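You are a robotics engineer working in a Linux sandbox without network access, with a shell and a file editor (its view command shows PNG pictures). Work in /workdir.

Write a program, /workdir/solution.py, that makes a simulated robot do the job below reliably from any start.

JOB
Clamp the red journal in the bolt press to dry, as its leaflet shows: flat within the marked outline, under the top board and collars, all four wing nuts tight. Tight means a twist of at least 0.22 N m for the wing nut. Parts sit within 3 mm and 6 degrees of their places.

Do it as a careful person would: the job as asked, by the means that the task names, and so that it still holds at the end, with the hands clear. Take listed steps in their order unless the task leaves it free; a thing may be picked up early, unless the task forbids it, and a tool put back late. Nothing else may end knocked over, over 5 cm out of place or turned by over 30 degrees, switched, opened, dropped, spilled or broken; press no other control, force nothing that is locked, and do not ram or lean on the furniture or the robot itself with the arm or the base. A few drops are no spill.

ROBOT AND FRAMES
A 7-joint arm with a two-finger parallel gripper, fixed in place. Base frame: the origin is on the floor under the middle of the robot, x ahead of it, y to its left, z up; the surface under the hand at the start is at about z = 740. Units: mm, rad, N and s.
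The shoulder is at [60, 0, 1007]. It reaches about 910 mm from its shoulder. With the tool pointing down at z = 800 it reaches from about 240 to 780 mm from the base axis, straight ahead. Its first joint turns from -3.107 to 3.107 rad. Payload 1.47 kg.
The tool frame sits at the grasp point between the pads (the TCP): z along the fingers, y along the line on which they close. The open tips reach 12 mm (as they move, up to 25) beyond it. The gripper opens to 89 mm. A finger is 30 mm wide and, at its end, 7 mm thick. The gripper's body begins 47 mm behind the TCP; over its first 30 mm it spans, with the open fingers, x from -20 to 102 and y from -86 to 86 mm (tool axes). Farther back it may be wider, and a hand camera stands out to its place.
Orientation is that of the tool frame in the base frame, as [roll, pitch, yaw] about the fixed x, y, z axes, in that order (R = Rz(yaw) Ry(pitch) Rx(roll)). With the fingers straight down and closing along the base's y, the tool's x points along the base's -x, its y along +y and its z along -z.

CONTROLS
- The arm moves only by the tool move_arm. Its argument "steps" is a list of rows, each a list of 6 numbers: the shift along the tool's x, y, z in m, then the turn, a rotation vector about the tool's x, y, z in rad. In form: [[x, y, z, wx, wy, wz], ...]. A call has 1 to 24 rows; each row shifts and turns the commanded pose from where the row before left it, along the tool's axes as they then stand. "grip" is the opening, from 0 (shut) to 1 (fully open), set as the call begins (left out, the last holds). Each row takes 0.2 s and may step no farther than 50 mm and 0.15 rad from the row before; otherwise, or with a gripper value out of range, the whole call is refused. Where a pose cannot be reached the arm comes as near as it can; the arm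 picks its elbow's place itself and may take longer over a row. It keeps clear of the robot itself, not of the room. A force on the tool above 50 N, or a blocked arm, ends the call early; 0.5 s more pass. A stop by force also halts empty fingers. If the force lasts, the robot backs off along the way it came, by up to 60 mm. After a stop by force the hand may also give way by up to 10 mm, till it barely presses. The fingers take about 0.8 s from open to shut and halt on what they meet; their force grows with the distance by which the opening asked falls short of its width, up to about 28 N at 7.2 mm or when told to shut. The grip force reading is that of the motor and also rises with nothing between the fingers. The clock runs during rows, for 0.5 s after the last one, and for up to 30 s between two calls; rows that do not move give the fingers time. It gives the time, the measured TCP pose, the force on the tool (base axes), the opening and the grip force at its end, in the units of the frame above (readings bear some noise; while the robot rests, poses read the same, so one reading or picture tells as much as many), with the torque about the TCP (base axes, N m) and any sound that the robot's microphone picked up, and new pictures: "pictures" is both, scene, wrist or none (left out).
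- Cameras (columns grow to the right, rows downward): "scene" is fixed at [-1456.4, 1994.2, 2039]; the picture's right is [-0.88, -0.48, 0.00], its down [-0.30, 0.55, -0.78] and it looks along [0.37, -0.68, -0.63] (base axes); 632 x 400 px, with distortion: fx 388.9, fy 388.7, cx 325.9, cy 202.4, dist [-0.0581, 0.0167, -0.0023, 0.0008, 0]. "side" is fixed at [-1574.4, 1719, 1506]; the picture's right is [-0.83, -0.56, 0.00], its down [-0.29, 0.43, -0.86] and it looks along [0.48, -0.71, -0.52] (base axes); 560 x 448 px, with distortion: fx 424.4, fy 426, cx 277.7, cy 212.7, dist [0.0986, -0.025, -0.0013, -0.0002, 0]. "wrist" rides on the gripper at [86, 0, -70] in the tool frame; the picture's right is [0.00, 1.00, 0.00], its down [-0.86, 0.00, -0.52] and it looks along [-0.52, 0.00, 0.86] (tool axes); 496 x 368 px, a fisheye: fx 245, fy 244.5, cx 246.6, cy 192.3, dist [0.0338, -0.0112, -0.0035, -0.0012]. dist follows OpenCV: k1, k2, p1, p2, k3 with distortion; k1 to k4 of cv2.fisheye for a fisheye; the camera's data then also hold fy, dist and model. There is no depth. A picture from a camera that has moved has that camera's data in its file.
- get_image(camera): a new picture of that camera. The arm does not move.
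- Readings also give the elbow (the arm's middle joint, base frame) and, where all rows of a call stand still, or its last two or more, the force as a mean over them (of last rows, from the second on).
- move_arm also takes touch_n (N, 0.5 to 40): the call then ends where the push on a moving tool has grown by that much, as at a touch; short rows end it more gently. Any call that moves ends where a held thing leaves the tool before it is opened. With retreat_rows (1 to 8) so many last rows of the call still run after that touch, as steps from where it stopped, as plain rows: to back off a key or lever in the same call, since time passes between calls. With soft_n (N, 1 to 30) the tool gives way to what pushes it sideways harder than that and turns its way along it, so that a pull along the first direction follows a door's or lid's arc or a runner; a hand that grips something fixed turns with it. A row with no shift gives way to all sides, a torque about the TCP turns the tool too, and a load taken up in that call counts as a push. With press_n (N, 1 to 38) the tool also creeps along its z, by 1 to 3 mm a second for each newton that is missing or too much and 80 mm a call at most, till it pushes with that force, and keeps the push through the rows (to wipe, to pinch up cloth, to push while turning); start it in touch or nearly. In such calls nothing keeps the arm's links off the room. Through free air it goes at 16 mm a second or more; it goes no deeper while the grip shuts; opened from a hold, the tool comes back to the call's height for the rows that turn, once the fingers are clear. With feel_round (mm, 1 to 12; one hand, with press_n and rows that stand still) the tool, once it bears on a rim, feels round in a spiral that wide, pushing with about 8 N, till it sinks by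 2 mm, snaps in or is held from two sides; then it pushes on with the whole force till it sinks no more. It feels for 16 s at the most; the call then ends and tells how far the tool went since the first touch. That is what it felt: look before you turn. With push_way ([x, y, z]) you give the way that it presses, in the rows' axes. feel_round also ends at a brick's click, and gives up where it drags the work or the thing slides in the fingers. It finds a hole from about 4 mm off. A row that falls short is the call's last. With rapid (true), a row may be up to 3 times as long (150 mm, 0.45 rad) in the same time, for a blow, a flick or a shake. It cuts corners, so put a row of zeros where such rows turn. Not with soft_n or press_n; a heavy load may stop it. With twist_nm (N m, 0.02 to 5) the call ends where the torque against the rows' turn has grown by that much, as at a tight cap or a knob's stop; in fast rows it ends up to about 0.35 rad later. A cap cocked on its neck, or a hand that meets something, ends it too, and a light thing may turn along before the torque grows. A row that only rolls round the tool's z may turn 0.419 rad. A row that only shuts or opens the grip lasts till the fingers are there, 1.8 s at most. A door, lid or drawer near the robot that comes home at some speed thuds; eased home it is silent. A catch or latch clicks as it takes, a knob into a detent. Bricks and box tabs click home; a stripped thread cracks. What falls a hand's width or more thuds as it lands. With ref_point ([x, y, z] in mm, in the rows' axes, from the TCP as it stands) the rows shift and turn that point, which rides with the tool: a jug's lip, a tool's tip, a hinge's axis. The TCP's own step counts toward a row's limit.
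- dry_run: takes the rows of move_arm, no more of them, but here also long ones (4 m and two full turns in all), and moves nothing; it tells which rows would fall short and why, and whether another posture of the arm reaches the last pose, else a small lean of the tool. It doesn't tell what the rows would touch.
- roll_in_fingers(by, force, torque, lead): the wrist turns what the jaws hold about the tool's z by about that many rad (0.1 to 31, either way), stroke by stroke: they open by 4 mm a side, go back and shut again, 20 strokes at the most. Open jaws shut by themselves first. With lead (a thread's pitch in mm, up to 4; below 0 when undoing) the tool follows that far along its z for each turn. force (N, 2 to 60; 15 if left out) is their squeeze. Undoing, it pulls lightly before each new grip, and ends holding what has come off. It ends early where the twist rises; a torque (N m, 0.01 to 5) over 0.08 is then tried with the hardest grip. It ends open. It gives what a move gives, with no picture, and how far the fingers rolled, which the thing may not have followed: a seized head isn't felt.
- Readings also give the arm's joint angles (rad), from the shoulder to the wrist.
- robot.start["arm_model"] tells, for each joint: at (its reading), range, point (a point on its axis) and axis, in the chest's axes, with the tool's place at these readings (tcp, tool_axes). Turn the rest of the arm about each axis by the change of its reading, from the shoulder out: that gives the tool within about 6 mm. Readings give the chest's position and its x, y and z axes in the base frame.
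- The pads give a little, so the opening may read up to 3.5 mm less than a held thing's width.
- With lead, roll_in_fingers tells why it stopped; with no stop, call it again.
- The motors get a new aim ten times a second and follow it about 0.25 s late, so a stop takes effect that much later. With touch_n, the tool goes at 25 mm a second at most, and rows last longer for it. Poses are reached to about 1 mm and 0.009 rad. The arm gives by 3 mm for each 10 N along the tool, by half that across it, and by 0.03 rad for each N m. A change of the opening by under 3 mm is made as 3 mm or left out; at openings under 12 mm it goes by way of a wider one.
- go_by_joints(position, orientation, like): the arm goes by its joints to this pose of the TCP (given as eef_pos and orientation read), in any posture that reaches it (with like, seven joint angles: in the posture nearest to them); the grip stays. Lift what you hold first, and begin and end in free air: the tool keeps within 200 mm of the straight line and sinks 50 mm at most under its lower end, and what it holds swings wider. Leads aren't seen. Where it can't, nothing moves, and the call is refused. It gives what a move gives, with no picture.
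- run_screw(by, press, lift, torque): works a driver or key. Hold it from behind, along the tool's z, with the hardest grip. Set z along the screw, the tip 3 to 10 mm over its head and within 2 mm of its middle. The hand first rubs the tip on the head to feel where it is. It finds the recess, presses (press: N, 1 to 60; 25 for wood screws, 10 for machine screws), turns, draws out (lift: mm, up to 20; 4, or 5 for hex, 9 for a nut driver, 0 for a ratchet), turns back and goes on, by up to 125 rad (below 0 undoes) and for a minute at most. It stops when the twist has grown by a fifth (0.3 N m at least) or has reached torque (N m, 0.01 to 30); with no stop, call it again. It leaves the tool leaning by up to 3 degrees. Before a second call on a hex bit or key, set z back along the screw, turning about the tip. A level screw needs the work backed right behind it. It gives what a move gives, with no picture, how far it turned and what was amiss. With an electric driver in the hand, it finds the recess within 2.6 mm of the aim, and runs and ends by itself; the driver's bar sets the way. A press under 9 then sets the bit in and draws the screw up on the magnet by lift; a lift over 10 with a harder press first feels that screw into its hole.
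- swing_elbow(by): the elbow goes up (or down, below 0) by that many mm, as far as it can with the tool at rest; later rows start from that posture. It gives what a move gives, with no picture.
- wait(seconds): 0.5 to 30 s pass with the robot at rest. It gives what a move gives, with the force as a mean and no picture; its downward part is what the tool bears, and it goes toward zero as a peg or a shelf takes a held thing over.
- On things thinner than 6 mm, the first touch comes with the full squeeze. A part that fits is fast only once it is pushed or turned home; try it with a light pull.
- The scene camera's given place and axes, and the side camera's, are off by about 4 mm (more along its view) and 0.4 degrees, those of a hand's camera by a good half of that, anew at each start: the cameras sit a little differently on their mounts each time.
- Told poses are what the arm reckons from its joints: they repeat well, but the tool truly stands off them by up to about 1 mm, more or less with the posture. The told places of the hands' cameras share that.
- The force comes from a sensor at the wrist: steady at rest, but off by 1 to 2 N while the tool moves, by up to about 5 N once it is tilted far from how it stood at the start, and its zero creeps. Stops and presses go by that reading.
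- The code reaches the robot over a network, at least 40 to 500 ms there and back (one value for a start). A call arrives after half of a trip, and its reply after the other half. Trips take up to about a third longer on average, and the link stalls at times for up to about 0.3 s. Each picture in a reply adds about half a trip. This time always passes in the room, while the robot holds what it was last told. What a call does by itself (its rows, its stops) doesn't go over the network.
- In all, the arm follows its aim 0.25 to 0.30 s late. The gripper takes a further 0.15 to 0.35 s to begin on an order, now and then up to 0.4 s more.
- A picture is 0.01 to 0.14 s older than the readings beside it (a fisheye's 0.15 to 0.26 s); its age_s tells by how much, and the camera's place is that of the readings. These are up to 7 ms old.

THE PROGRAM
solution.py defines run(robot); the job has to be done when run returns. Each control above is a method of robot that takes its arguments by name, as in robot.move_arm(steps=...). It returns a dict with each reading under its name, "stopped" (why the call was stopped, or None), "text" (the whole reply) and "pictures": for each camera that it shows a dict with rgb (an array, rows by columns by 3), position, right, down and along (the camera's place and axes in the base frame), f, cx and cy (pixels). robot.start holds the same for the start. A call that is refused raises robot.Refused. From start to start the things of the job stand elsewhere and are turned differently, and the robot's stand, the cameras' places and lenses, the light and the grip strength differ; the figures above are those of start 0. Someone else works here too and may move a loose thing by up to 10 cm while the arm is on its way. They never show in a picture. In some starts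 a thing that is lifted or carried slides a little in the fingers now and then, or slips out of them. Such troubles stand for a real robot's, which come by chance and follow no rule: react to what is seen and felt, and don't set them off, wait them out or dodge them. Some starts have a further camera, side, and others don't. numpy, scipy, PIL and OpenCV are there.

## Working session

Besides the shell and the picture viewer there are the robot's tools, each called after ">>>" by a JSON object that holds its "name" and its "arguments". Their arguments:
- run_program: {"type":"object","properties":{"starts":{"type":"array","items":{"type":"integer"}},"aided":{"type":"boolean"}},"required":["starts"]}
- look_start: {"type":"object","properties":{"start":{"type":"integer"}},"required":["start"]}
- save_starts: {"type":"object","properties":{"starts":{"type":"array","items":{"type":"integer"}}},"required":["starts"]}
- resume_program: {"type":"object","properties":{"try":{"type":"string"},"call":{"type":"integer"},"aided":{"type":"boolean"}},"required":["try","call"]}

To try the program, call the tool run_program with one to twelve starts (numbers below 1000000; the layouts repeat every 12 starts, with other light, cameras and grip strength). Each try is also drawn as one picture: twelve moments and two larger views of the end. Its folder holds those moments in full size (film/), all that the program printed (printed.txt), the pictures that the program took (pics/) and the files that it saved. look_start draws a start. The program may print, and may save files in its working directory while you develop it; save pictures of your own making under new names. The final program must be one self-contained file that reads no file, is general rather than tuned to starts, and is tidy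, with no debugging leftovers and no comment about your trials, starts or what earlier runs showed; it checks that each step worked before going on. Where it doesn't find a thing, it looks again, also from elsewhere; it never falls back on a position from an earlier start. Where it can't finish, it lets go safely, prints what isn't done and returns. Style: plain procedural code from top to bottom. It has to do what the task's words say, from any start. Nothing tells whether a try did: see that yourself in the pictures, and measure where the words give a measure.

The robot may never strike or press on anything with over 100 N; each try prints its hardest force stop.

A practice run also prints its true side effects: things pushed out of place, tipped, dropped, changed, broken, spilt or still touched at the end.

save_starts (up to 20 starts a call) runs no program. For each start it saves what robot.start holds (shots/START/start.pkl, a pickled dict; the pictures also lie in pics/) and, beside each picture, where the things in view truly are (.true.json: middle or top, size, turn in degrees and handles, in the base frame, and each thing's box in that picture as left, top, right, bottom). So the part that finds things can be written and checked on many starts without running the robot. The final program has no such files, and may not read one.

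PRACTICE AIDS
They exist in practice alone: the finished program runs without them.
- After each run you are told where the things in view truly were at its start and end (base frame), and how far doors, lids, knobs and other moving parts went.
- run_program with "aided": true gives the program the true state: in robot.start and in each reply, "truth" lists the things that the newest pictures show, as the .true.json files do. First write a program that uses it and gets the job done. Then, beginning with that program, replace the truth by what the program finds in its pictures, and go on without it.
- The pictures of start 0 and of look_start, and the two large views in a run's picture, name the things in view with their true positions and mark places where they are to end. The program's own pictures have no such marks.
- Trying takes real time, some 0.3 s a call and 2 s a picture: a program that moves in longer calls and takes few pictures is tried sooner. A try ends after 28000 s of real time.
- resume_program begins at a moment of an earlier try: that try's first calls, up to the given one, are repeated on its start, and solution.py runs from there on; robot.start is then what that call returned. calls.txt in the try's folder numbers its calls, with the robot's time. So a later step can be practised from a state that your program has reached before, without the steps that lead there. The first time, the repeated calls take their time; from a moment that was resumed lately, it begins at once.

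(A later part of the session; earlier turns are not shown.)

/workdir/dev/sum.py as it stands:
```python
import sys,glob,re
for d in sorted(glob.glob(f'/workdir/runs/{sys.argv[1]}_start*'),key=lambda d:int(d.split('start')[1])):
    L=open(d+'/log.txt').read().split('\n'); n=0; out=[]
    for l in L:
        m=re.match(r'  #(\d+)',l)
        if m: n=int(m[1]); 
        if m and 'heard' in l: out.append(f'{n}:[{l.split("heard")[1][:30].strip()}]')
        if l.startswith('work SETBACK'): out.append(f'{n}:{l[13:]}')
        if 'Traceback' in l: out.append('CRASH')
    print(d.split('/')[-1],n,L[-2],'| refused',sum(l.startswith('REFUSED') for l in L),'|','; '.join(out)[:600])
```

>>> {"name": "run_program", "arguments": {"starts": [0,1,2,5,7,9], "aided": true}}

```text
start 0: the program ran to its end; ended at 1904 s after 1017 calls; force stops 0; side effects: none; picture: runs/017_start0/film.png
truly, at the start (base frame, mm): bolt press middle [549.0, -85.0, 790.0], turned 12.0 degrees; red journal middle [565.0, 76.0, 801.0], turned 176.0 degrees; top board middle [549.0, -314.0, 762.0], turned -152.0 degrees; black collar middle [380.0, -33.0, 746.0], turned -26.0 degrees; black collar middle [738.0, 62.0, 746.0], turned 89.0 degrees; black collar middle [365.0, 69.0, 746.0], turned 100.0 degrees; black collar middle [767.0, 137.0, 746.0], turned 74.0 degrees; wing nut middle [531.0, 172.0, 748.0], turned -68.0 degrees; wing nut middle [594.0, 180.0, 748.0], turned 38.0 degrees; wing nut middle [691.0, 226.0, 748.0], turned -135.0 degrees; book rest middle [565.0, 76.0, 760.0], turned -94.0 degrees
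truly, at the end (base frame, mm): bolt press middle [548.0, -85.0, 790.0], turned 12.0 degrees; red journal middle [549.0, -85.0, 786.0], turned -168.0 degrees; top board middle [548.0, -84.0, 820.0], turned -169.0 degrees; black collar middle [631.0, -20.0, 820.0], turned -14.0 degrees; black collar middle [649.0, -113.0, 820.0], turned 76.0 degrees; black collar middle [465.0, -151.0, 820.0], turned 74.0 degrees; black collar middle [446.0, -57.0, 820.0], turned 54.0 degrees; wing nut middle [466.0, -151.0, 837.0], turned 10.0 degrees; wing nut middle [650.0, -113.0, 837.0], turned 69.0 degrees; wing nut middle [631.0, -19.0, 837.0], turned -92.0 degrees; wing nut middle [446.0, -57.0, 837.0], turned -111.0 degrees; book rest middle [565.0, 76.0, 760.0], turned -94.0 degrees; press leaflet middle [882.0, -106.0, 873.0], turned -90.0 degrees; brass rule middle [595.0, -530.0, 756.0], turned 0.0 degrees
Setback: the board has shifted too far in the fingers.
Setback: the nut slipped out of the fingers.
The journal is clamped and all four wing nuts are tight.

start 1: the program ran to its end; ended at 1896 s after 1077 calls; force stops 0; side effects: none; picture: runs/017_start1/film.png
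truly, at the start (base frame, mm): bolt press middle [597.0, -28.0, 790.0], turned -89.0 degrees; red journal middle [620.0, 154.0, 801.0], turned -177.0 degrees; top board middle [526.0, -283.0, 762.0], turned 174.0 degrees; black collar middle [781.0, 238.0, 746.0], turned -29.0 degrees; black collar middle [710.0, 88.0, 746.0], turned 89.0 degrees; black collar middle [483.0, -92.0, 746.0], turned 126.0 degrees; black collar middle [730.0, -58.0, 746.0], turned 78.0 degrees; wing nut middle [405.0, 156.0, 748.0], turned 140.0 degrees; wing nut middle [382.0, 71.0, 748.0], turned -99.0 degrees; wing nut middle [790.0, 111.0, 748.0], turned 156.0 degrees; wing nut middle [495.0, 79.0, 748.0], turned 95.0 degrees; letter e type middle [555.0, -480.0, 756.0], turned -86.0 degrees; letter y type middle [555.0, -534.0, 756.0], turned -90.0 degrees; brass rule middle [645.0, -430.0, 756.0], turned 0.0 degrees; letter a type middle [623.0, -480.0, 756.0], turned -88.0 degrees; letter d type middle [555.0, -588.0, 756.0], turned -90.0 degrees
truly, at the end (base frame, mm): bolt press middle [597.0, -27.0, 790.0], turned -89.0 degrees; red journal middle [597.0, -26.0, 786.0], turned 91.0 degrees; top board middle [597.0, -27.0, 820.0], turned -89.0 degrees; black collar middle [644.0, 66.0, 820.0], turned -43.0 degrees; black collar middle [551.0, -123.0, 820.0], turned 82.0 degrees; black collar middle [646.0, -120.0, 820.0], turned 132.0 degrees; black collar middle [548.0, 66.0, 820.0], turned 103.0 degrees; wing nut middle [550.0, -122.0, 837.0], turned -117.0 degrees; wing nut middle [548.0, 66.0, 837.0], turned -97.0 degrees; wing nut middle [644.0, 67.0, 837.0], turned 85.0 degrees; wing nut middle [646.0, -121.0, 837.0], turned -116.0 degrees; book rest middle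 [620.0, 154.0, 760.0], turned -87.0 degrees; press leaflet middle [931.0, -10.0, 873.0], turned -90.0 degrees
Setback: the fingers didn't close on the board.
Setback: the nut slipped out of the fingers.
Setback: no nut is to be seen.
The journal is clamped and all four wing nuts are tight.

start 2: the program ran to its end; ended at 2380 s after 1182 calls; force stops 0; side effects: none; picture: runs/017_start2/film.png
truly, at the start (base frame, mm): bolt press middle [531.0, -202.0, 790.0], turned 16.0 degrees; red journal middle [547.0, 2.0, 801.0], turned -177.0 degrees; top board middle [633.0, -430.0, 762.0], turned 170.0 degrees; black collar middle [700.0, 98.0, 746.0], turned 106.0 degrees; black collar middle [780.0, -119.0, 746.0], turned -74.0 degrees; black collar middle [760.0, 34.0, 746.0], turned 161.0 degrees; wing nut middle [354.0, 43.0, 748.0], turned -156.0 degrees; wing nut middle [612.0, 141.0, 751.0], turned 38.0 degrees; wing nut middle [855.0, 63.0, 748.0], turned -2.0 degrees; wing nut middle [671.0, 11.0, 748.0], turned 90.0 degrees; book rest middle [547.0, 2.0, 760.0], turned -87.0 degrees
truly, at the end (base frame, mm): bolt press middle [529.0, -201.0, 790.0], turned 16.0 degrees; red journal middle [528.0, -199.0, 786.0], turned -164.0 degrees; top board middle [531.0, -201.0, 820.0], turned -164.0 degrees; black collar middle [426.0, -181.0, 820.0], turned 71.0 degrees; black collar middle [452.0, -273.0, 820.0], turned -116.0 degrees; black collar middle [607.0, -129.0, 820.0], turned 92.0 degrees; black collar middle [634.0, -220.0, 820.0], turned 136.0 degrees; wing nut middle [452.0, -273.0, 837.0], turned -137.0 degrees; wing nut middle [633.0, -221.0, 837.0], turned 57.0 degrees; wing nut middle [426.0, -181.0, 837.0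], turned 54.0 degrees; wing nut middle [606.0, -128.0, 837.0], turned -117.0 degrees; book rest middle [547.0, 2.0, 760.0], turned -87.0 degrees; brass rule middle [645.0, -580.0, 756.0], turned 0.0 degrees; press leaflet middle [927.0, -194.0, 873.0], turned -88.0 degrees; letter e type middle [555.0, -630.0, 756.0], turned -86.0 degrees; letter a type middle [623.0, -630.0, 756.0], turned -88.0 degrees
Setback: the press isn't where it was.
Setback: the nut slipped out of the fingers.
Setback: no nut is to be seen.
Setback: the fingers didn't close on the nut.
Setback: the fingers didn't close on the nut.
Setback: the fingers didn't close on the nut.
The journal is clamped and all four wing nuts are tight.

start 5: the program ran to its end; ended at 1864 s after 995 calls; force stops 0; side effects: none; picture: runs/017_start5/film.png
truly, at the start (base frame, mm): bolt press middle [554.0, -126.0, 790.0], turned 100.0 degrees; red journal middle [615.0, 55.0, 801.0], turned -180.0 degrees; top board middle [591.0, -388.0, 762.0], turned 13.0 degrees; black collar middle [723.0, -146.0, 746.0], turned -101.0 degrees; black collar middle [408.0, -29.0, 746.0], turned 166.0 degrees; black collar middle [650.0, 146.0, 746.0], turned -58.0 degrees; black collar middle [724.0, 0.0, 746.0], turned -49.0 degrees; wing nut middle [875.0, 129.0, 748.0], turned -2.0 degrees; wing nut middle [603.0, 129.0, 748.0], turned -78.0 degrees; wing nut middle [515.0, 153.0, 748.0], turned -52.0 degrees; wing nut middle [714.0, 202.0, 748.0], turned 25.0 degrees; book rest middle [615.0, 55.0, 760.0], turned -90.0 degrees
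truly, at the end (base frame, mm): bolt press middle [553.0, -126.0, 790.0], turned 100.0 degrees; red journal middle [553.0, -127.0, 786.0], turned 101.0 degrees; top board middle [554.0, -127.0, 820.0], turned 101.0 degrees; black collar middle [618.0, -210.0, 820.0], turned -109.0 degrees; black collar middle [523.0, -228.0, 820.0], turned 164.0 degrees; black collar middle [583.0, -25.0, 820.0], turned -58.0 degrees; black collar middle [488.0, -43.0, 820.0], turned -62.0 degrees; wing nut middle [489.0, -43.0, 840.0], turned 84.0 degrees; wing nut middle [531.0, -129.0, 822.0], turned 101.0 degrees; wing nut middle [618.0, -210.0, 840.0], turned 69.0 degrees; wing nut middle [523.0, -228.0, 840.0], turned 64.0 degrees; book rest middle [615.0, 55.0, 760.0], turned -90.0 degrees; press leaflet middle [891.0, -142.0, 873.0], turned -80.0 degrees
Setback: the fingers didn't close on the collar.
Setback: the nut slipped out of the fingers.
Setback: no clear way to grasp the nut.
Setback: no clear way to grasp the nut.
Setback: the nut slipped out of the fingers.
Setback: no clear way to grasp the nut.
Setback: the nut slipped out of the fingers.
Setback: the nut slipped out of the fingers.
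Setback: the nut slipped out of the fingers.
Setback: no clear way to grasp the nut.
Setback: no clear way to grasp the nut.
Setback: no clear way to grasp the nut.
Setback: no clear way to grasp the nut.
Setback: no clear way to grasp the nut.
Setback: no clear way to grasp the nut.
Setback: no clear way to grasp the nut.
Setback: no clear way to grasp the nut.
Setback: no clear way to grasp the nut.
Not done: putting on all wing nuts; tightening the wing nuts.

start 7: the program ran to its end; ended at 2279 s after 992 calls; force stops 0; side effects: none; picture: runs/017_start7/film.png
truly, at the start (base frame, mm): bolt press middle [623.0, -171.0, 790.0], turned -161.0 degrees; red journal middle [566.0, 2.0, 801.0], turned -175.0 degrees; top board middle [500.0, -410.0, 762.0], turned 36.0 degrees; black collar middle [731.0, -5.0, 746.0], turned -73.0 degrees; black collar middle [480.0, 164.0, 746.0], turned -60.0 degrees; black collar middle [764.0, 164.0, 746.0], turned -104.0 degrees; black collar middle [363.0, -103.0, 746.0], turned 27.0 degrees; wing nut middle [549.0, 94.0, 748.0], turned 35.0 degrees; wing nut middle [831.0, 91.0, 748.0], turned -12.0 degrees; wing nut middle [306.0, 71.0, 748.0], turned -12.0 degrees; wing nut middle [651.0, 129.0, 748.0], turned 171.0 degrees; book rest middle [566.0, 2.0, 760.0], turned -85.0 degrees
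truly, at the end (base frame, mm): bolt press middle [622.0, -170.0, 790.0], turned -161.0 degrees; red journal middle [623.0, -169.0, 786.0], turned -161.0 degrees; top board middle [622.0, -169.0, 820.0], turned -161.0 degrees; black collar middle [549.0, -246.0, 820.0], turned -104.0 degrees; black collar middle [518.0, -155.0, 820.0], turned -113.0 degrees; black collar middle [726.0, -185.0, 820.0], turned -87.0 degrees; black collar middle [696.0, -94.0, 820.0], turned -89.0 degrees; wing nut middle [695.0, -94.0, 837.0], turned -111.0 degrees; wing nut middle [726.0, -184.0, 837.0], turned 62.0 degrees; wing nut middle [517.0, -155.0, 837.0], turned 58.0 degrees; wing nut middle [549.0, -246.0, 837.0], turned -128.0 degrees; press leaflet middle [876.0, -177.0, 873.0], turned -90.0 degrees; book rest middle [566.0, 2.0, 760.0], turned -85.0 degrees; brass rule middle [595.0, -580.0, 756.0], turned 0.0 degrees
Setback: the fingers didn't close on the collar.
Setback: the bolt isn't as it was.
The journal is clamped and all four wing nuts are tight.

start 9: the program ran to its end; ended at 1878 s after 1016 calls; force stops 0; side effects: none; picture: runs/017_start9/film.png
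truly, at the start (base frame, mm): bolt press middle [545.0, -87.0, 790.0], turned 11.0 degrees; red journal middle [568.0, 66.0, 801.0], turned -177.0 degrees; top board middle [508.0, -309.0, 762.0], turned -155.0 degrees; black collar middle [664.0, 179.0, 746.0], turned 18.0 degrees; black collar middle [749.0, 76.0, 746.0], turned 164.0 degrees; black collar middle [720.0, 25.0, 746.0], turned 79.0 degrees; black collar middle [668.0, 116.0, 746.0], turned -5.0 degrees; wing nut middle [495.0, 156.0, 748.0], turned -114.0 degrees; wing nut middle [431.0, 79.0, 748.0], turned -138.0 degrees; wing nut middle [516.0, 233.0, 748.0], turned -32.0 degrees; wing nut middle [806.0, 131.0, 748.0], turned 88.0 degrees; book rest middle [568.0, 66.0, 760.0], turned -87.0 degrees
truly, at the end (base frame, mm): bolt press middle [545.0, -86.0, 790.0], turned 11.0 degrees; red journal middle [546.0, -85.0, 786.0], turned -169.0 degrees; top board middle [546.0, -86.0, 820.0], turned 11.0 degrees; black collar middle [444.0, -58.0, 820.0], turned -6.0 degrees; black collar middle [647.0, -116.0, 820.0], turned 126.0 degrees; black collar middle [628.0, -22.0, 820.0], turned 68.0 degrees; black collar middle [463.0, -152.0, 820.0], turned -48.0 degrees; wing nut middle [462.0, -152.0, 837.0], turned -125.0 degrees; wing nut middle [628.0, -21.0, 837.0], turned -106.0 degrees; wing nut middle [647.0, -115.0, 837.0], turned 65.0 degrees; wing nut middle [443.0, -58.0, 837.0], turned -114.0 degrees; book rest middle [568.0, 66.0, 760.0], turned -87.0 degrees; press leaflet middle [882.0, -120.0, 873.0], turned -90.0 degrees
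truly, parts that move: brown mailer right front ear turns from 90 (shut) to 0 (open) degrees: -0 at the start, -0 to -0 on the way, -0 at the end
The journal is clamped and all four wing nuts are tight.
```

```bash
cd /workdir && python3 dev/sum.py 017 | cut -c1-420; grep -E 'turn_nut<tighten|^turn_nut' runs/017_start9/log.txt | grep -v pinch | tail -26 | sed -E 's/ q\[[^]]*\]//; s/ cpu.*//; s/\[[-0-9., ]*\] y/y/; s/<tighten_nuts//; s/F\[[^]]*\]//' | cut -c1-200 | awk '{ if ($0 ~ /torque grew/) {if(!s){print; s=1} else print substr($0,1,80)} else print }'
```

```text
017_start0 1017 END 1904.0 | refused 1 | 97:the board has shifted too far in the fingers; 583:the nut slipped out of the fingers
017_start1 1077 END 1895.6 | refused 9 | 75:the fingers didn't close on the board; 507:the nut slipped out of the fingers; 527:[: thud]; 624:no nut is to be seen
017_start2 1182 END 2380.2 | refused 6 | 111:the press isn't where it was; 536:the nut slipped out of the fingers; 556:[: thud]; 560:no nut is to be seen; 614:the fingers didn't close on the nut; 649:the fingers didn't close on the nut; 681:the fingers didn't close on the nut
017_start5 995 END 1864.1 | refused 0 | 151:the fingers didn't close on the collar; 291:the nut slipped out of the fingers; 313:no clear way to grasp the nut; 336:no clear way to grasp the nut; 462:the nut slipped out of the fingers; 598:no clear way to grasp the nut; 630:the nut slipped out of the fingers; 665:the nut slipped out of the fingers; 702:the nut slipped out of the fingers; 812:no clear way to grasp the n
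017_start7 992 END 2278.9 | refused 1 | 131:the fingers didn't close on the collar; 166:the bolt isn't as it was
017_start9 1016 END 1878.2 | refused 2 | 
turn_nut (3, 0.04) -> 0.02
  #934 1768.0 turn_nut n2  y80.1  Tz0.26 w4.4/26  
  #935 1769.0 turn_nut n2  y78.6  Tz0.26 w4.4/26  
  #936 1770.1 turn_nut n2  y77.6  Tz0.26 w4.4/26  
  #937 1771.2 turn_nut n2  y76.3  Tz0.39 w4.4/26  
turn_nut (0, 0.04) -> 0.08
  #948 1785.9 turn_nut n2  y55.3  Tz0.34 w4.4/26  
turn_nut (1, 0.04) -> 0.02
  #958 1801.1 roll<turn_nut n24 (twist_nm=0.20) y71.8  Tz0.0 w4.0/26 stopped in row 5: the torque grew by the amount asked; the commanded pose is now the measured one
  #959 1802.2 turn_nut n2  y71.2  Tz0.26 w4.0/26  
  #960 1803.3 turn_nut n2  y70.1  Tz0.3 w4.0/26  
  #961 1804.3 turn_nut n2  y68.9  Tz0.32 w4.0/26  
  #962 1805.4 turn_nut n2  y67.6  Tz0.26 w4.4/26  
  #963 1806.5 turn_nut n2  y66.4  Tz0.39 w4.4/27  
turn_nut (2, 0.04) -> 0.23
  #974 1821.5 turn_nut n2  y67.6  Tz0.31 w4.4/26  
  #975 1822.5 turn_nut n2  y66.2  Tz0.41 w4.4/26  
turn_nut (3, 0.04) -> 0.04
  #986 1837.6 turn_nut n2  y75.4  Tz0.3 w4.4/26  
  #987 1838.7 turn_nut n2  y74.3  Tz0.34 w4.4/26  
turn_nut (0, 0.04) -> 0.04
  #997 1853.9 turn_nut n2  y54.9  Tz0.39 w4.4/26  
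turn_nut (1, 0.04) -> 0.01
  #1008 1869.1 turn_nut n2  y65.7  Tz0.31 w4.4/26  
  #1009 1870.2 turn_nut n2  y64.4  Tz0.39 w4.4/26  
turn_nut (2, 0.04) -> 0.04
```

```bash
cd /workdir && cat > dev/slips.py <<'EOF'
import sys,glob,re
for d in sorted(glob.glob(f'/workdir/runs/{sys.argv[1]}_start*')):
    L=open(d+'/log.txt').read().split('\n')
    for i,l in enumerate(L):
        if l.startswith('work SETBACK') and 'slipped' in l:
            calls=[x for x in L[:i] if x.startswith('  #')]
            j=max(k for k,x in enumerate(calls) if ' shut<' in x)
            plan=[x for x in L[:i] if x.startswith('plan_')][-1]
            f=lambda x:re.sub(r' n\d+ .*?\[',' [',re.sub(r'^  #(\d+) ([\d.]+) (\w+)<?(\w*)<?(\w*)',r'\1 \3<\4',x)).split(' F[')[0]+' '+re.search(r'w[\d.]+/\d+',x)[0]
            print(d[-7:],l[17:24],plan.split('z')[1][:22],'|',f(calls[j]),'|',len(calls)-1-j,f(calls[-1]))
EOF
python3 dev/slips.py '01[67]'; grep -B6 "work SETBACK the board has" runs/017_start0/log.txt | cut -c1-200; grep -B12 "work SETBACK the fingers didn't close on the board" runs/017_start1/log.txt | grep -E 'truth|shut|plan' | cut -c1-200;  grep -A30 "work SETBACK the fingers didn't close on the board" runs/017_start1/log.txt | grep -E '^find' | cut -c1-100
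```

```text
_start0 collar  -1.00> o40 mount cpu0. | 180 shut<pick_up [478.9, 299.6, 767.5] y35.6 w22.3/28 | 3 183 swing_to<travel [519.3, 163.1, 936.6] y19.3 w0.0/20
_start0 nut sli -1.00> o57 stand up cp | 294 shut<pick_up [695.0, 122.7, 765.4] y115.6 w40.7/28 | 1 295 move_to<pick_up [694.5, 122.9, 810.3] y115.6 w0.0/15
start11 collar  -1.00> o40 mount cpu0. | 182 shut<pick_up [376.4, 3.3, 767.2] y22.9 w24.1/28 | 3 185 swing_to<travel [489.6, -32.2, 954.8] y21.4 w0.0/23
_start5 collar  -1.00> o40 mount cpu0. | 255 shut<pick_up [721.7, -145.8, 769.0] y77.5 w24.2/28 | 3 258 swing_to<travel [633.0, -209.6, 954.1] y68.0 w0.0/23
_start5 nut sli -1.00> o38 fetch cpu0. | 329 shut<pick_up [603.9, 128.4, 768.3] y101.8 w21.8/28 | 3 332 swing_to<travel [601.1, 138.3, 938.2] y90.4 w0.0/22
_start5 nut sli -1.00> o57 stand up cp | 601 shut<pick_up [614.1, 222.3, 767.2] y10.3 w40.2/28 | 3 604 swing_to<travel [505.5, -118.7, 944.8] y41.7 w26.5/1
_start6 nut sli -1.00> o57 stand up cp | 381 shut<pick_up [492.2, -189.2, 764.4] y-48.1 w39.9/25 | 6 388 feel_to<set_down [517.4, 37.6, 840.0] y-21.1 w18.6/0
_start0 nut sli -1.00> o57 fetch cpu0. | 582 shut<pick_up [692.0, 221.6, 764.8] y-44.6 w40.7/28 | 1 583 move_to<pick_up [692.4, 222.1, 809.3] y-44.6 w0.0/15
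_start1 nut sli -1.00> o57 stand up cp | 499 shut<pick_up [569.3, 307.5, 764.4] y54.7 w40.0/28 | 7 507 feel_to<set_down [544.8, -29.3, 841.8] y0.8 w26.9/2
_start2 nut sli -1.00> o57 stand up cp | 530 shut<pick_up [656.0, 141.2, 764.8] y2.4 w39.9/27 | 6 536 feel_to<set_down [512.3, -145.4, 837.0] y-74.0 w28.9/0
_start5 nut sli -1.00> o22 mount cpu0. | 289 shut<pick_up [510.8, -135.4, 855.5] y102.1 w3.9/26 | 2 291 move_to<travel [510.1, -136.0, 951.5] y102.2 w0.0/23
_start5 nut sli -1.00> o57 stand up cp | 461 shut<pick_up [716.3, 192.1, 766.8] y-64.7 w41.0/28 | 1 462 move_to<pick_up [716.1, 192.5, 809.5] y-64.7 w0.0/18
_start5 nut sli -1.00> o57 stand up cp | 629 shut<pick_up [710.4, 179.5, 766.9] y-80.7 w40.2/28 | 1 630 move_to<pick_up [710.0, 179.3, 811.9] y-80.7 w26.9/2
_start5 nut sli -1.00> o57 stand up cp | 664 shut<pick_up [712.1, 171.9, 766.7] y-98.3 w40.2/28 | 1 665 move_to<pick_up [711.9, 171.5, 811.1] y-98.3 w28.5/0
_start5 nut sli -1.00> o57 stand up cp | 700 shut<pick_up [705.4, 158.4, 767.4] y-86.5 w40.2/28 | 2 702 move_to<travel [705.2, 158.8, 931.0] y-86.5 w0.0/22
  #93 161.3 move_to<pick_up<put_board_on n4  [546.4, -313.4, 830.5] y-151.1 F[-0.1, 0.2, -3.6] Tz0.01 w22.0/28  
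  #94 163.1 move_to<travel<put_board_on n4  [546.2, -313.2, 956.6] y-151.1 F[0.1, 0.1, -3.6] Tz0.01 w22.0/27  
  #95 166.8 go_by_joints<swing_to<<genexpr> n0  [548.6, -85.2, 955.9] y11.9 F[0.1, -0.1, -3.5] Tz0.01 w22.0/28 q[-0.31  0.1   0.14  1.96 -0.02  1.09 -0.37] 
  #96 168.1 move_to<travel<put_board_on n2  [548.2, -85.9, 914.3] y12.3 F[0.3, 0.3, -3.5] Tz0.01 w22.0/28  
  #97 169.0 look<look<refit_held n1  [548.2, -86.1, 914.3] y12.3 F[0.2, 0.2, -3.4] Tz0.01 w22.0/28  
truth press [549.0, -85.0, 790.0] 12 t0 | journal [550.0, -85.0, 786.0] -168 t0 | board [545.0, -87.0, 890.0] 12 t0
work SETBACK the board has shifted too far in the fingers
plan_board  -> <524.0 -282.0 785.7 y-4.9 z-1.00> o44  cpu0.1
truth board [526.0, -283.0, 762.0] 174 t0
plan_board  -> <526.4 -283.6 785.7 y-6.3 z-1.00> o44  cpu0.1
  #75 118.4 shut<pick_up<put_board_on n1 (grip=0.00) [526.2, -283.3, 785.9] y-6.4 F[0.3, 0.3, 0.5] Tz0.0 w0.0/22  
find  -> <598.0 -28.0 773.3 y-88.4 z1.00> cpu1.7
find  -> <450.0 -290.0 739.3 y-6.5 z1.00> cpu2.3
```

```bash
cd /workdir; wc -l src/*.py; cat dev/mk.sh; cat src/a_head.py
```

```text
  165 src/a_head.py
   67 src/b_arm.py
  212 src/c_see.py
   74 src/d_map.py
  214 src/e_move.py
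  168 src/f_find.py
  198 src/g_hand.py
  273 src/h_job.py
   86 src/x_run.py
 1457 total
#!/bin/bash
# mk.sh [final | extra tail]
cd /workdir
cat src/[a-x]_*.py > solution.py
if [ "$1" != final ]; then cat dev/tail.py $1 >> solution.py; fi
python3 -c "import ast;ast.parse(open('/workdir/solution.py').read())"
"""Clamp the red journal in the bolt press: journal, top board, four collars, four wing nuts.

All lengths are in mm. A pose is a 4 x 4 matrix in the base frame. The origin of a thing lies in
the middle of its underside, that of the press on top of its base.
"""
from functools import lru_cache
from itertools import product
from types import SimpleNamespace

import cv2
import numpy as np
from scipy.optimize import least_squares, minimize
from scipy.spatial.transform import Rotation

TABLE = 740
BASE_HEIGHT = 34
BOLTS = np.array([[94, 48, 0], [-94, -48, 0], [94, -48, 0], [-94, 48, 0]], float)
BOLT_LENGTH = 65
PITCH = 1.25
JOURNAL = (148, 106, 24)
JOURNAL_IN_REST = 8
BOARD = (224, 136, 16)
HANDLE = (90, 20, 28)
BOARD_TOP = JOURNAL[2] + BOARD[2]
COLLAR_RADIUS, COLLAR_HEIGHT = 12, 12
COLLAR_TOP = BOARD_TOP + COLLAR_HEIGHT
HUB_RADIUS, HUB_HEIGHT = 8.4, 12.5
WING = [(8, 3), (13, 4.5), (20.5, 16.5), (19, 21), (15.5, 22.3), (11, 20), (7.5, 12.5)]
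WING_THICKNESS = 5
NUT_SINKS = 6
PINCH_HEIGHT = 15
TWIST = 0.3
HOVER = 55
# A finger from its tip back, in blocks: half width, thickness, and where the block begins and ends.
FINGER = [(15, 8, 0, 4), (15, 11, 4, 11), (15, 15, 11, 42), (17, 28, 42, 53), (20, 41, 53, 100)]

CELL = 2
MAP_X, MAP_Y = np.arange(160, 1060, CELL), np.arange(-700, 700, CELL)
CLUTTER_HEIGHT, SWING_HEIGHT = 75, 170
LEAFLET_HEIGHT, LEAFLET_SLOPE = 270, 1.5
UP = np.array([0, 0, 1.0])
STILL = [0.0] * 6

S = SimpleNamespace()


class Setback(Exception):
    """Something didn't go as planned; the step is begun again after a fresh look round."""


# ---------------------------------------------------------------- geometry

def pose(place=(0, 0, 0), turn=(0, 0, 0)):
    T = np.eye(4)
    T[:3, :3] = cv2.Rodrigues(np.array(turn, float))[0]
    T[:3, 3] = place
    return T


def level(x, y, z, yaw=0.0):
    return pose((x, y, z), (0, 0, yaw))


def tool_pose(place, yaw, tilt=0.0):
    """Fingers down, the camera's side toward yaw; a tilt swings the fingers toward that side."""
    return level(*place, yaw) @ pose(turn=(np.pi, 0, 0)) @ pose(turn=(0, tilt, 0))


def shifted(T, by):
    return pose(by) @ T


def raised(T, by):
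    return shifted(T, by * UP)


def apply(T, points):
    return np.asarray(points, float) @ T[:3, :3].T + T[:3, 3]


def inverse(T):
    return np.linalg.inv(T)


def heading(T, axis=0):
    return np.arctan2(T[1, axis], T[0, axis])


def wrap(angle, period=2 * np.pi):
    return (angle + period / 2) % period - period / 2


def apart(A, B):
    return np.linalg.norm(A[:2, 3] - B[:2, 3])


def azimuth(place):
    return np.arctan2(place[1], place[0] - S.arm.points[0, 0])


def toward(yaw):
    return np.array([np.cos(yaw), np.sin(yaw), 0])


def turn_between(A, B):
    return cv2.Rodrigues(A[:3, :3].T @ B[:3, :3])[0].ravel()


def blend(A, B, share):
    return shifted(A @ pose(turn=share * turn_between(A, B)), share * (B - A)[:3, 3])


def lattice(xs, ys, zs):
    return np.array(list(product(xs, ys, zs)), float)


def circle(radius, z, count=12, x=0.0, y=0.0):
    a = np.arange(count) * 2 * np.pi / count
    return np.c_[x + radius * np.cos(a), y + radius * np.sin(a), np.full(count, z)]


def cylinder(radius, low, high, x=0.0, y=0.0):
    return np.r_[circle(radius, low, 24, x, y), circle(radius, high, 24, x, y)]


def box(size, low=0.0):
    return lattice((-size[0] / 2, size[0] / 2), (-size[1] / 2, size[1] / 2), (low, low + size[2]))


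def skin(*spans):
    """Points all over the faces of a box, 7 mm apart at most."""
    points = lattice(*[np.linspace(a, b, int(abs(b - a) // 7) + 2) for a, b in spans])
    return points[((points == points.min(0)) | (points == points.max(0))).any(1)]


# ---------------------------------------------------------------- shapes

COLLAR = [cylinder(COLLAR_RADIUS, 0, COLLAR_HEIGHT)]
NUT = [cylinder(HUB_RADIUS, 0, HUB_HEIGHT)] + [
    np.array([(side * x, y * WING_THICKNESS / 2, z) for x, z in WING for y in (1, -1)]) for side in (1, -1)]
SHAPES = dict(collar=COLLAR, nut=NUT, board=[box(BOARD), box(HANDLE, BOARD[2])],
              journal=[box((JOURNAL[0], JOURNAL[2], JOURNAL[1]))])
MIDDLES = dict(collar=6, nut=10)
# How a part can rest: the tip of its axis from upright, and its roll about that axis.
RESTING = dict(collar=[(0, 0), (1.57, 0)], nut=[(0, 0), (1.57, 0), (1.57, 0.3), (1.57, -0.3), (2.12, 0)])


def tip_length(opening):
    """How far the fingertips reach beyond the TCP; they swing on 55 mm links."""
    return np.sqrt(55 ** 2 - (opening / 2 - 9) ** 2) - 29.3


def finger_blocks(opening):
    tip, half = tip_length(opening), opening / 2
    return [skin((-wide, wide), (side * half, side * (half + thick)), (tip - back, tip - front))
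            for side in (1, -1)
            for wide, thick, front, back in FINGER]


@lru_cache
def hand_points(opening):
    body, camera = skin((-38, 38), (-54, 54), (-150, -74)), skin((38, 102), (-30, 30), (-115, -58))
    return np.vstack(finger_blocks(opening) + [body, camera])
```

```bash
cd /workdir; cat src/g_hand.py
```

```text
# ---------------------------------------------------------------- picking up and putting down

def grasp(cost, point, floor, yaw, tilt, width, inset=15):
    """An option to close on a point, with the fingers' lowest corner at the floor's height.

    The point lies inset from that corner; in a steeply tilted hand it lies as far into the corner as it can.
    """
    height, side = point[2] - floor, 1 if tilt >= 0 else -1
    if abs(tilt) > 0.15:
        inset = height * np.tan(np.pi / 4 - abs(tilt))
    tool = tool_pose(point - height * UP - side * inset * toward(yaw), yaw, tilt)
    return cost, tool @ pose((15 * side, 0, -tip_length(width))), width


def hover_over(thing, plan, refit, hover):
    """Plans a grasp, and places the thing anew from just above it till the plan stays the same."""
    for attempt in range(4):
        map_obstacles(without=thing)
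        planned = plan(thing)
        above = raised(planned.tool, hover)
        if attempt and apart(above, S.tool) < 8 and np.linalg.norm(turn_between(above, S.tool)) < 0.15:
            break
        map_obstacles()
        open_to(planned.opening)
        travel(above, planned.joints)
        if attempt < 3:
            refit(thing, look())
    return planned


def hold(kind, grip, opening, joints):
    """Notes what the shut fingers hold, and its pose in the tool's frame."""
    corners = np.vstack(SHAPES[kind])
    S.held = SimpleNamespace(kind=kind, grip=grip, width=S.opening, opening=opening, origin=S.tool, joints=joints,
                             points=apply(grip, skin(*zip(corners.min(0), corners.max(0)))))


def pick_up(thing, plan, refit, hover):
    """Takes a thing and lifts it; gives the grasp as it was planned."""
    planned = hover_over(thing, plan, refit, hover)
    tool, lying = planned.tool, not is_upright(thing.pose)
    if abs(S.opening - planned.opening) > 3:
        open_to(planned.opening)
    settle_at(raised(tool, 30))
    if feel_to(tool) and S.tool[2, 3] > tool[2, 3] + 2.5:
        raise Setback(f'the fingers met something on their way down to the {thing.kind}')
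    if lying:
        # A part on its side is low: feel the floor, then leave room for the tips to swing out as they shut.
        feel_to(raised(tool, -9), step=1.2, force=3)
        swing = tip_length(planned.widths[1]) - tip_length(planned.opening)
        tool = raised(tool, S.tool[2, 3] + swing + 0.5 - tool[2, 3])
    settle_at(tool)
    grip = inverse(tool) @ thing.pose
    grip[::2, 3] += (inverse(S.tool) @ tool)[::2, 3]
    if not planned.widths[0] <= shut() <= planned.widths[1]:
        raise Setback(f"the fingers didn't close on the {thing.kind}")
    hold(thing.kind, grip, planned.opening, planned.joints)
    S.loose = [other for other in S.loose if other is not thing]
    map_obstacles()
    move_to(raised(S.tool, 45), step=12)
    return planned


def refit_held(marks, steps):
    """Measures how the held thing sits in the fingers now."""
    view = look()
    guesses = [S.tool @ S.held.grip @ pose((0, 0, sunk)) for sunk in (0, -6, -12)]
    T, score = max((refine([view], marks, guess, steps) for guess in guesses), key=lambda fit: fit[1])
    if score < 0.25:
        raise Setback(f'the {S.held.kind} has shifted too far in the fingers')
    S.held.grip = inverse(S.tool) @ T


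def let_go():
    open_to(S.held.opening)
    move_to(raised(S.tool, 45), step=20)


def set_down(tool, joints):
    """Lowers the held thing till it rests, lets go, and gives its pose."""
    travel(raised(tool, 50), joints)
    if not (feel_to(raised(tool, 10), step=5) or feel_to(raised(tool, -10), step=1.5, force=3)):
        raise Setback(f'nothing bears the {S.held.kind}')
    resting = S.tool @ S.held.grip
    let_go()
    return resting


def resting_on(spot, tool):
    """The tool's pose, shifted so that the held part just rests on a spot."""
    part = tool @ S.held.grip
    x, y, _ = apply(part, (0, 0, MIDDLES[S.held.kind]))
    return shifted(tool, spot - (x, y, apply(part, np.vstack(SHAPES[S.held.kind]))[:, 2].min()))


def free_spots():
    """Places on the table, within easy reach, with room all round; as (room, place)."""
    room = cv2.distanceTransform(np.uint8(S.heights < S.table + 1), cv2.DIST_L2, 3) * CELL
    return [(min(room[i, j], 110), np.array([MAP_X[i], MAP_Y[j], S.table]))
            for i, j in product(range(0, len(MAP_X), 20), range(0, len(MAP_Y), 20))
            if room[i, j] > 55 and 420 < np.hypot(MAP_X[i], MAP_Y[j]) < 660]


def put_aside():
    """Puts the held part down in a free spot, the same way up as it was picked, lying so that it points outward."""
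    kind, part = S.held.kind, S.held.origin @ S.held.grip
    pointing = heading(S.held.origin) if is_upright(part) else heading(part, 2)
    options = [(np.linalg.norm(spot - part[:3, 3]) / 250 - room / 60 + 0.5 * abs(turn),
                resting_on(spot + 3 * UP, level(0, 0, 0, azimuth(spot) + turn - pointing) @ S.held.origin))
               for room, spot in free_spots() for turn in np.arange(-3, 3.1, 0.5)]
    resting = set_down(*choose(options, [round(S.opening), S.held.opening]))
    S.loose.append(SimpleNamespace(kind=kind, pose=resting, floor=S.table))


def stand_up():
    """Swings a part that lay on its side upright, and stands it on the top board or the table."""
    kind, axis = S.held.kind, S.held.grip[:3, 2]
    places = [(abs(x) / 50 + abs(turn), apply(S.press, (x, 42 * side, BOARD_TOP)), heading(S.press) - side * 1.57 + turn)
              for side in (1, -1) for x in (0, -30, 30) for turn in (0, -0.35, 0.35)]
    taken = [middle_of(part) for part in S.loose]
    places = [place for place in places if all(np.linalg.norm(place[1] - other) > 60 for other in taken)]
    places += [(4 - room / 60, spot, azimuth(spot) + turn) for room, spot in free_spots() for turn in (-1, 1)]
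    upright = np.arctan2(axis[0], -axis[2])
    options = [(cost + 3 * (upright - tilt), resting_on(spot, tool_pose((0, 0, 0), yaw, tilt)), spot[2])
               for (cost, spot, yaw), tilt in product(places, (1.65, 1.52, 1.39, 1.27)) if 0 < upright - tilt < 0.65]
    tool, joints, floor = choose(options, [round(S.opening), S.held.opening])
    resting = set_down(tool, joints)
    S.loose.append(SimpleNamespace(kind=kind, pose=level(*resting[:2, 3], floor, heading(resting)), floor=floor))


def part_grasps(part):
    """Grasps that serve to mount a part or to stand it up, and grasps that only serve to fetch it."""
    T, floor, nut = part.pose, part.floor + 2, part.kind == 'nut'
    span = heading(T)
    if is_upright(T) and nut:
        best = [grasp(0, apply(T, (0, 0, 19)), part.floor + PINCH_HEIGHT, span + flip, 0, 4) for flip in (0, np.pi)]
        holds = [(span, 9, 17), (span + np.pi / 2, 17, 41)]
    elif is_upright(T):
        yaws = azimuth(T[:3, 3]) + np.arange(-7, 8) * np.pi / 8
        best = [grasp(0, apply(T, (0, 0, 9)), floor, yaw, 0, 24) for yaw in yaws]
        holds = [(yaw, 9, 24) for yaw in yaws[4:11]]
    else:
        along, width, inset = (17, 41, 10) if nut else (6, 24, 4)
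        best = [grasp(0, apply(T, (0, 0, along)), floor, heading(T, 2), 0, width, inset)]
        holds = [(heading(T, 2), along, width), (span, MIDDLES[part.kind], 22 if nut else 12)]
    leans = [(0, 15), (0, 5), (0, 25), (0.13, 23), (-0.13, 23), (-0.3, 0), (0.3, 0), (0.55, 0), (0.8, 0), (1.0, 0)]
    return best, [grasp(abs(tilt) + 2 * abs(skew) + 0.2 * (inset != 15), apply(T, (0, 0, along)), floor,
                        yaw + flip + skew, tilt, width, inset)
                  for (yaw, along, width), (tilt, inset), flip, skew in product(holds, leans, (0, np.pi), (0, -0.2, 0.2))]


def plan_part(part):
    """The best grasp on a collar or nut: one fit to mount it, else to stand it up, else to fetch it nearer.

    Where there is no room, the coarse map of the clutter is shrunk, and the rest is left to the sense of touch.
    """
    best, others = part_grasps(part)
    tries = [('mount' if is_upright(part.pose) else 'stand up', best, 6)]
    for purpose, options, margin in tries + [('fetch', others, margin) for margin in (6, 0, -8, -20)]:
        map_obstacles(part, margin)
        for gap, width in product((16, 8), sorted({option[2] for option in options}, reverse=True)):
            opening = max(width + gap, 22)
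            try:
                tool, joints, _ = choose([option for option in options if option[2] == width], [width, opening], HOVER)
            except Setback:
                continue
            widths = (max(width - (4 if purpose == 'mount' else 11), 2), width + 4)
            return SimpleNamespace(tool=tool, joints=joints, widths=widths, opening=opening, purpose=purpose)
    raise Setback(f'no clear way to grasp the {part.kind}')


def refit_part(part, view):
    T, overlap = fit_part(view, part.kind, [*middle_of(part)[:2], part.floor])
    if overlap < 0.55:
        raise Setback(f"the {part.kind} isn't where it was")
    part.pose = T


def times_tried(part):
    return sum(apart(part.pose, earlier) < 15 for earlier in S.tried)


def take_part(kind):
    """Ends with a collar or nut held upright in an upright hand."""
    part = min(loose(kind), key=lambda part: apart(part.pose, S.press) + 200 * times_tried(part))
    S.tried.append(part.pose)
    for _ in range(6):
        purpose = pick_up(part, plan_part, refit_part, HOVER).purpose
        if purpose == 'mount':
            return
        if purpose == 'stand up':
            stand_up()
        else:
            put_aside()
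        part = S.loose[-1]
    raise Setback(f"the {kind} won't stand upright")
```

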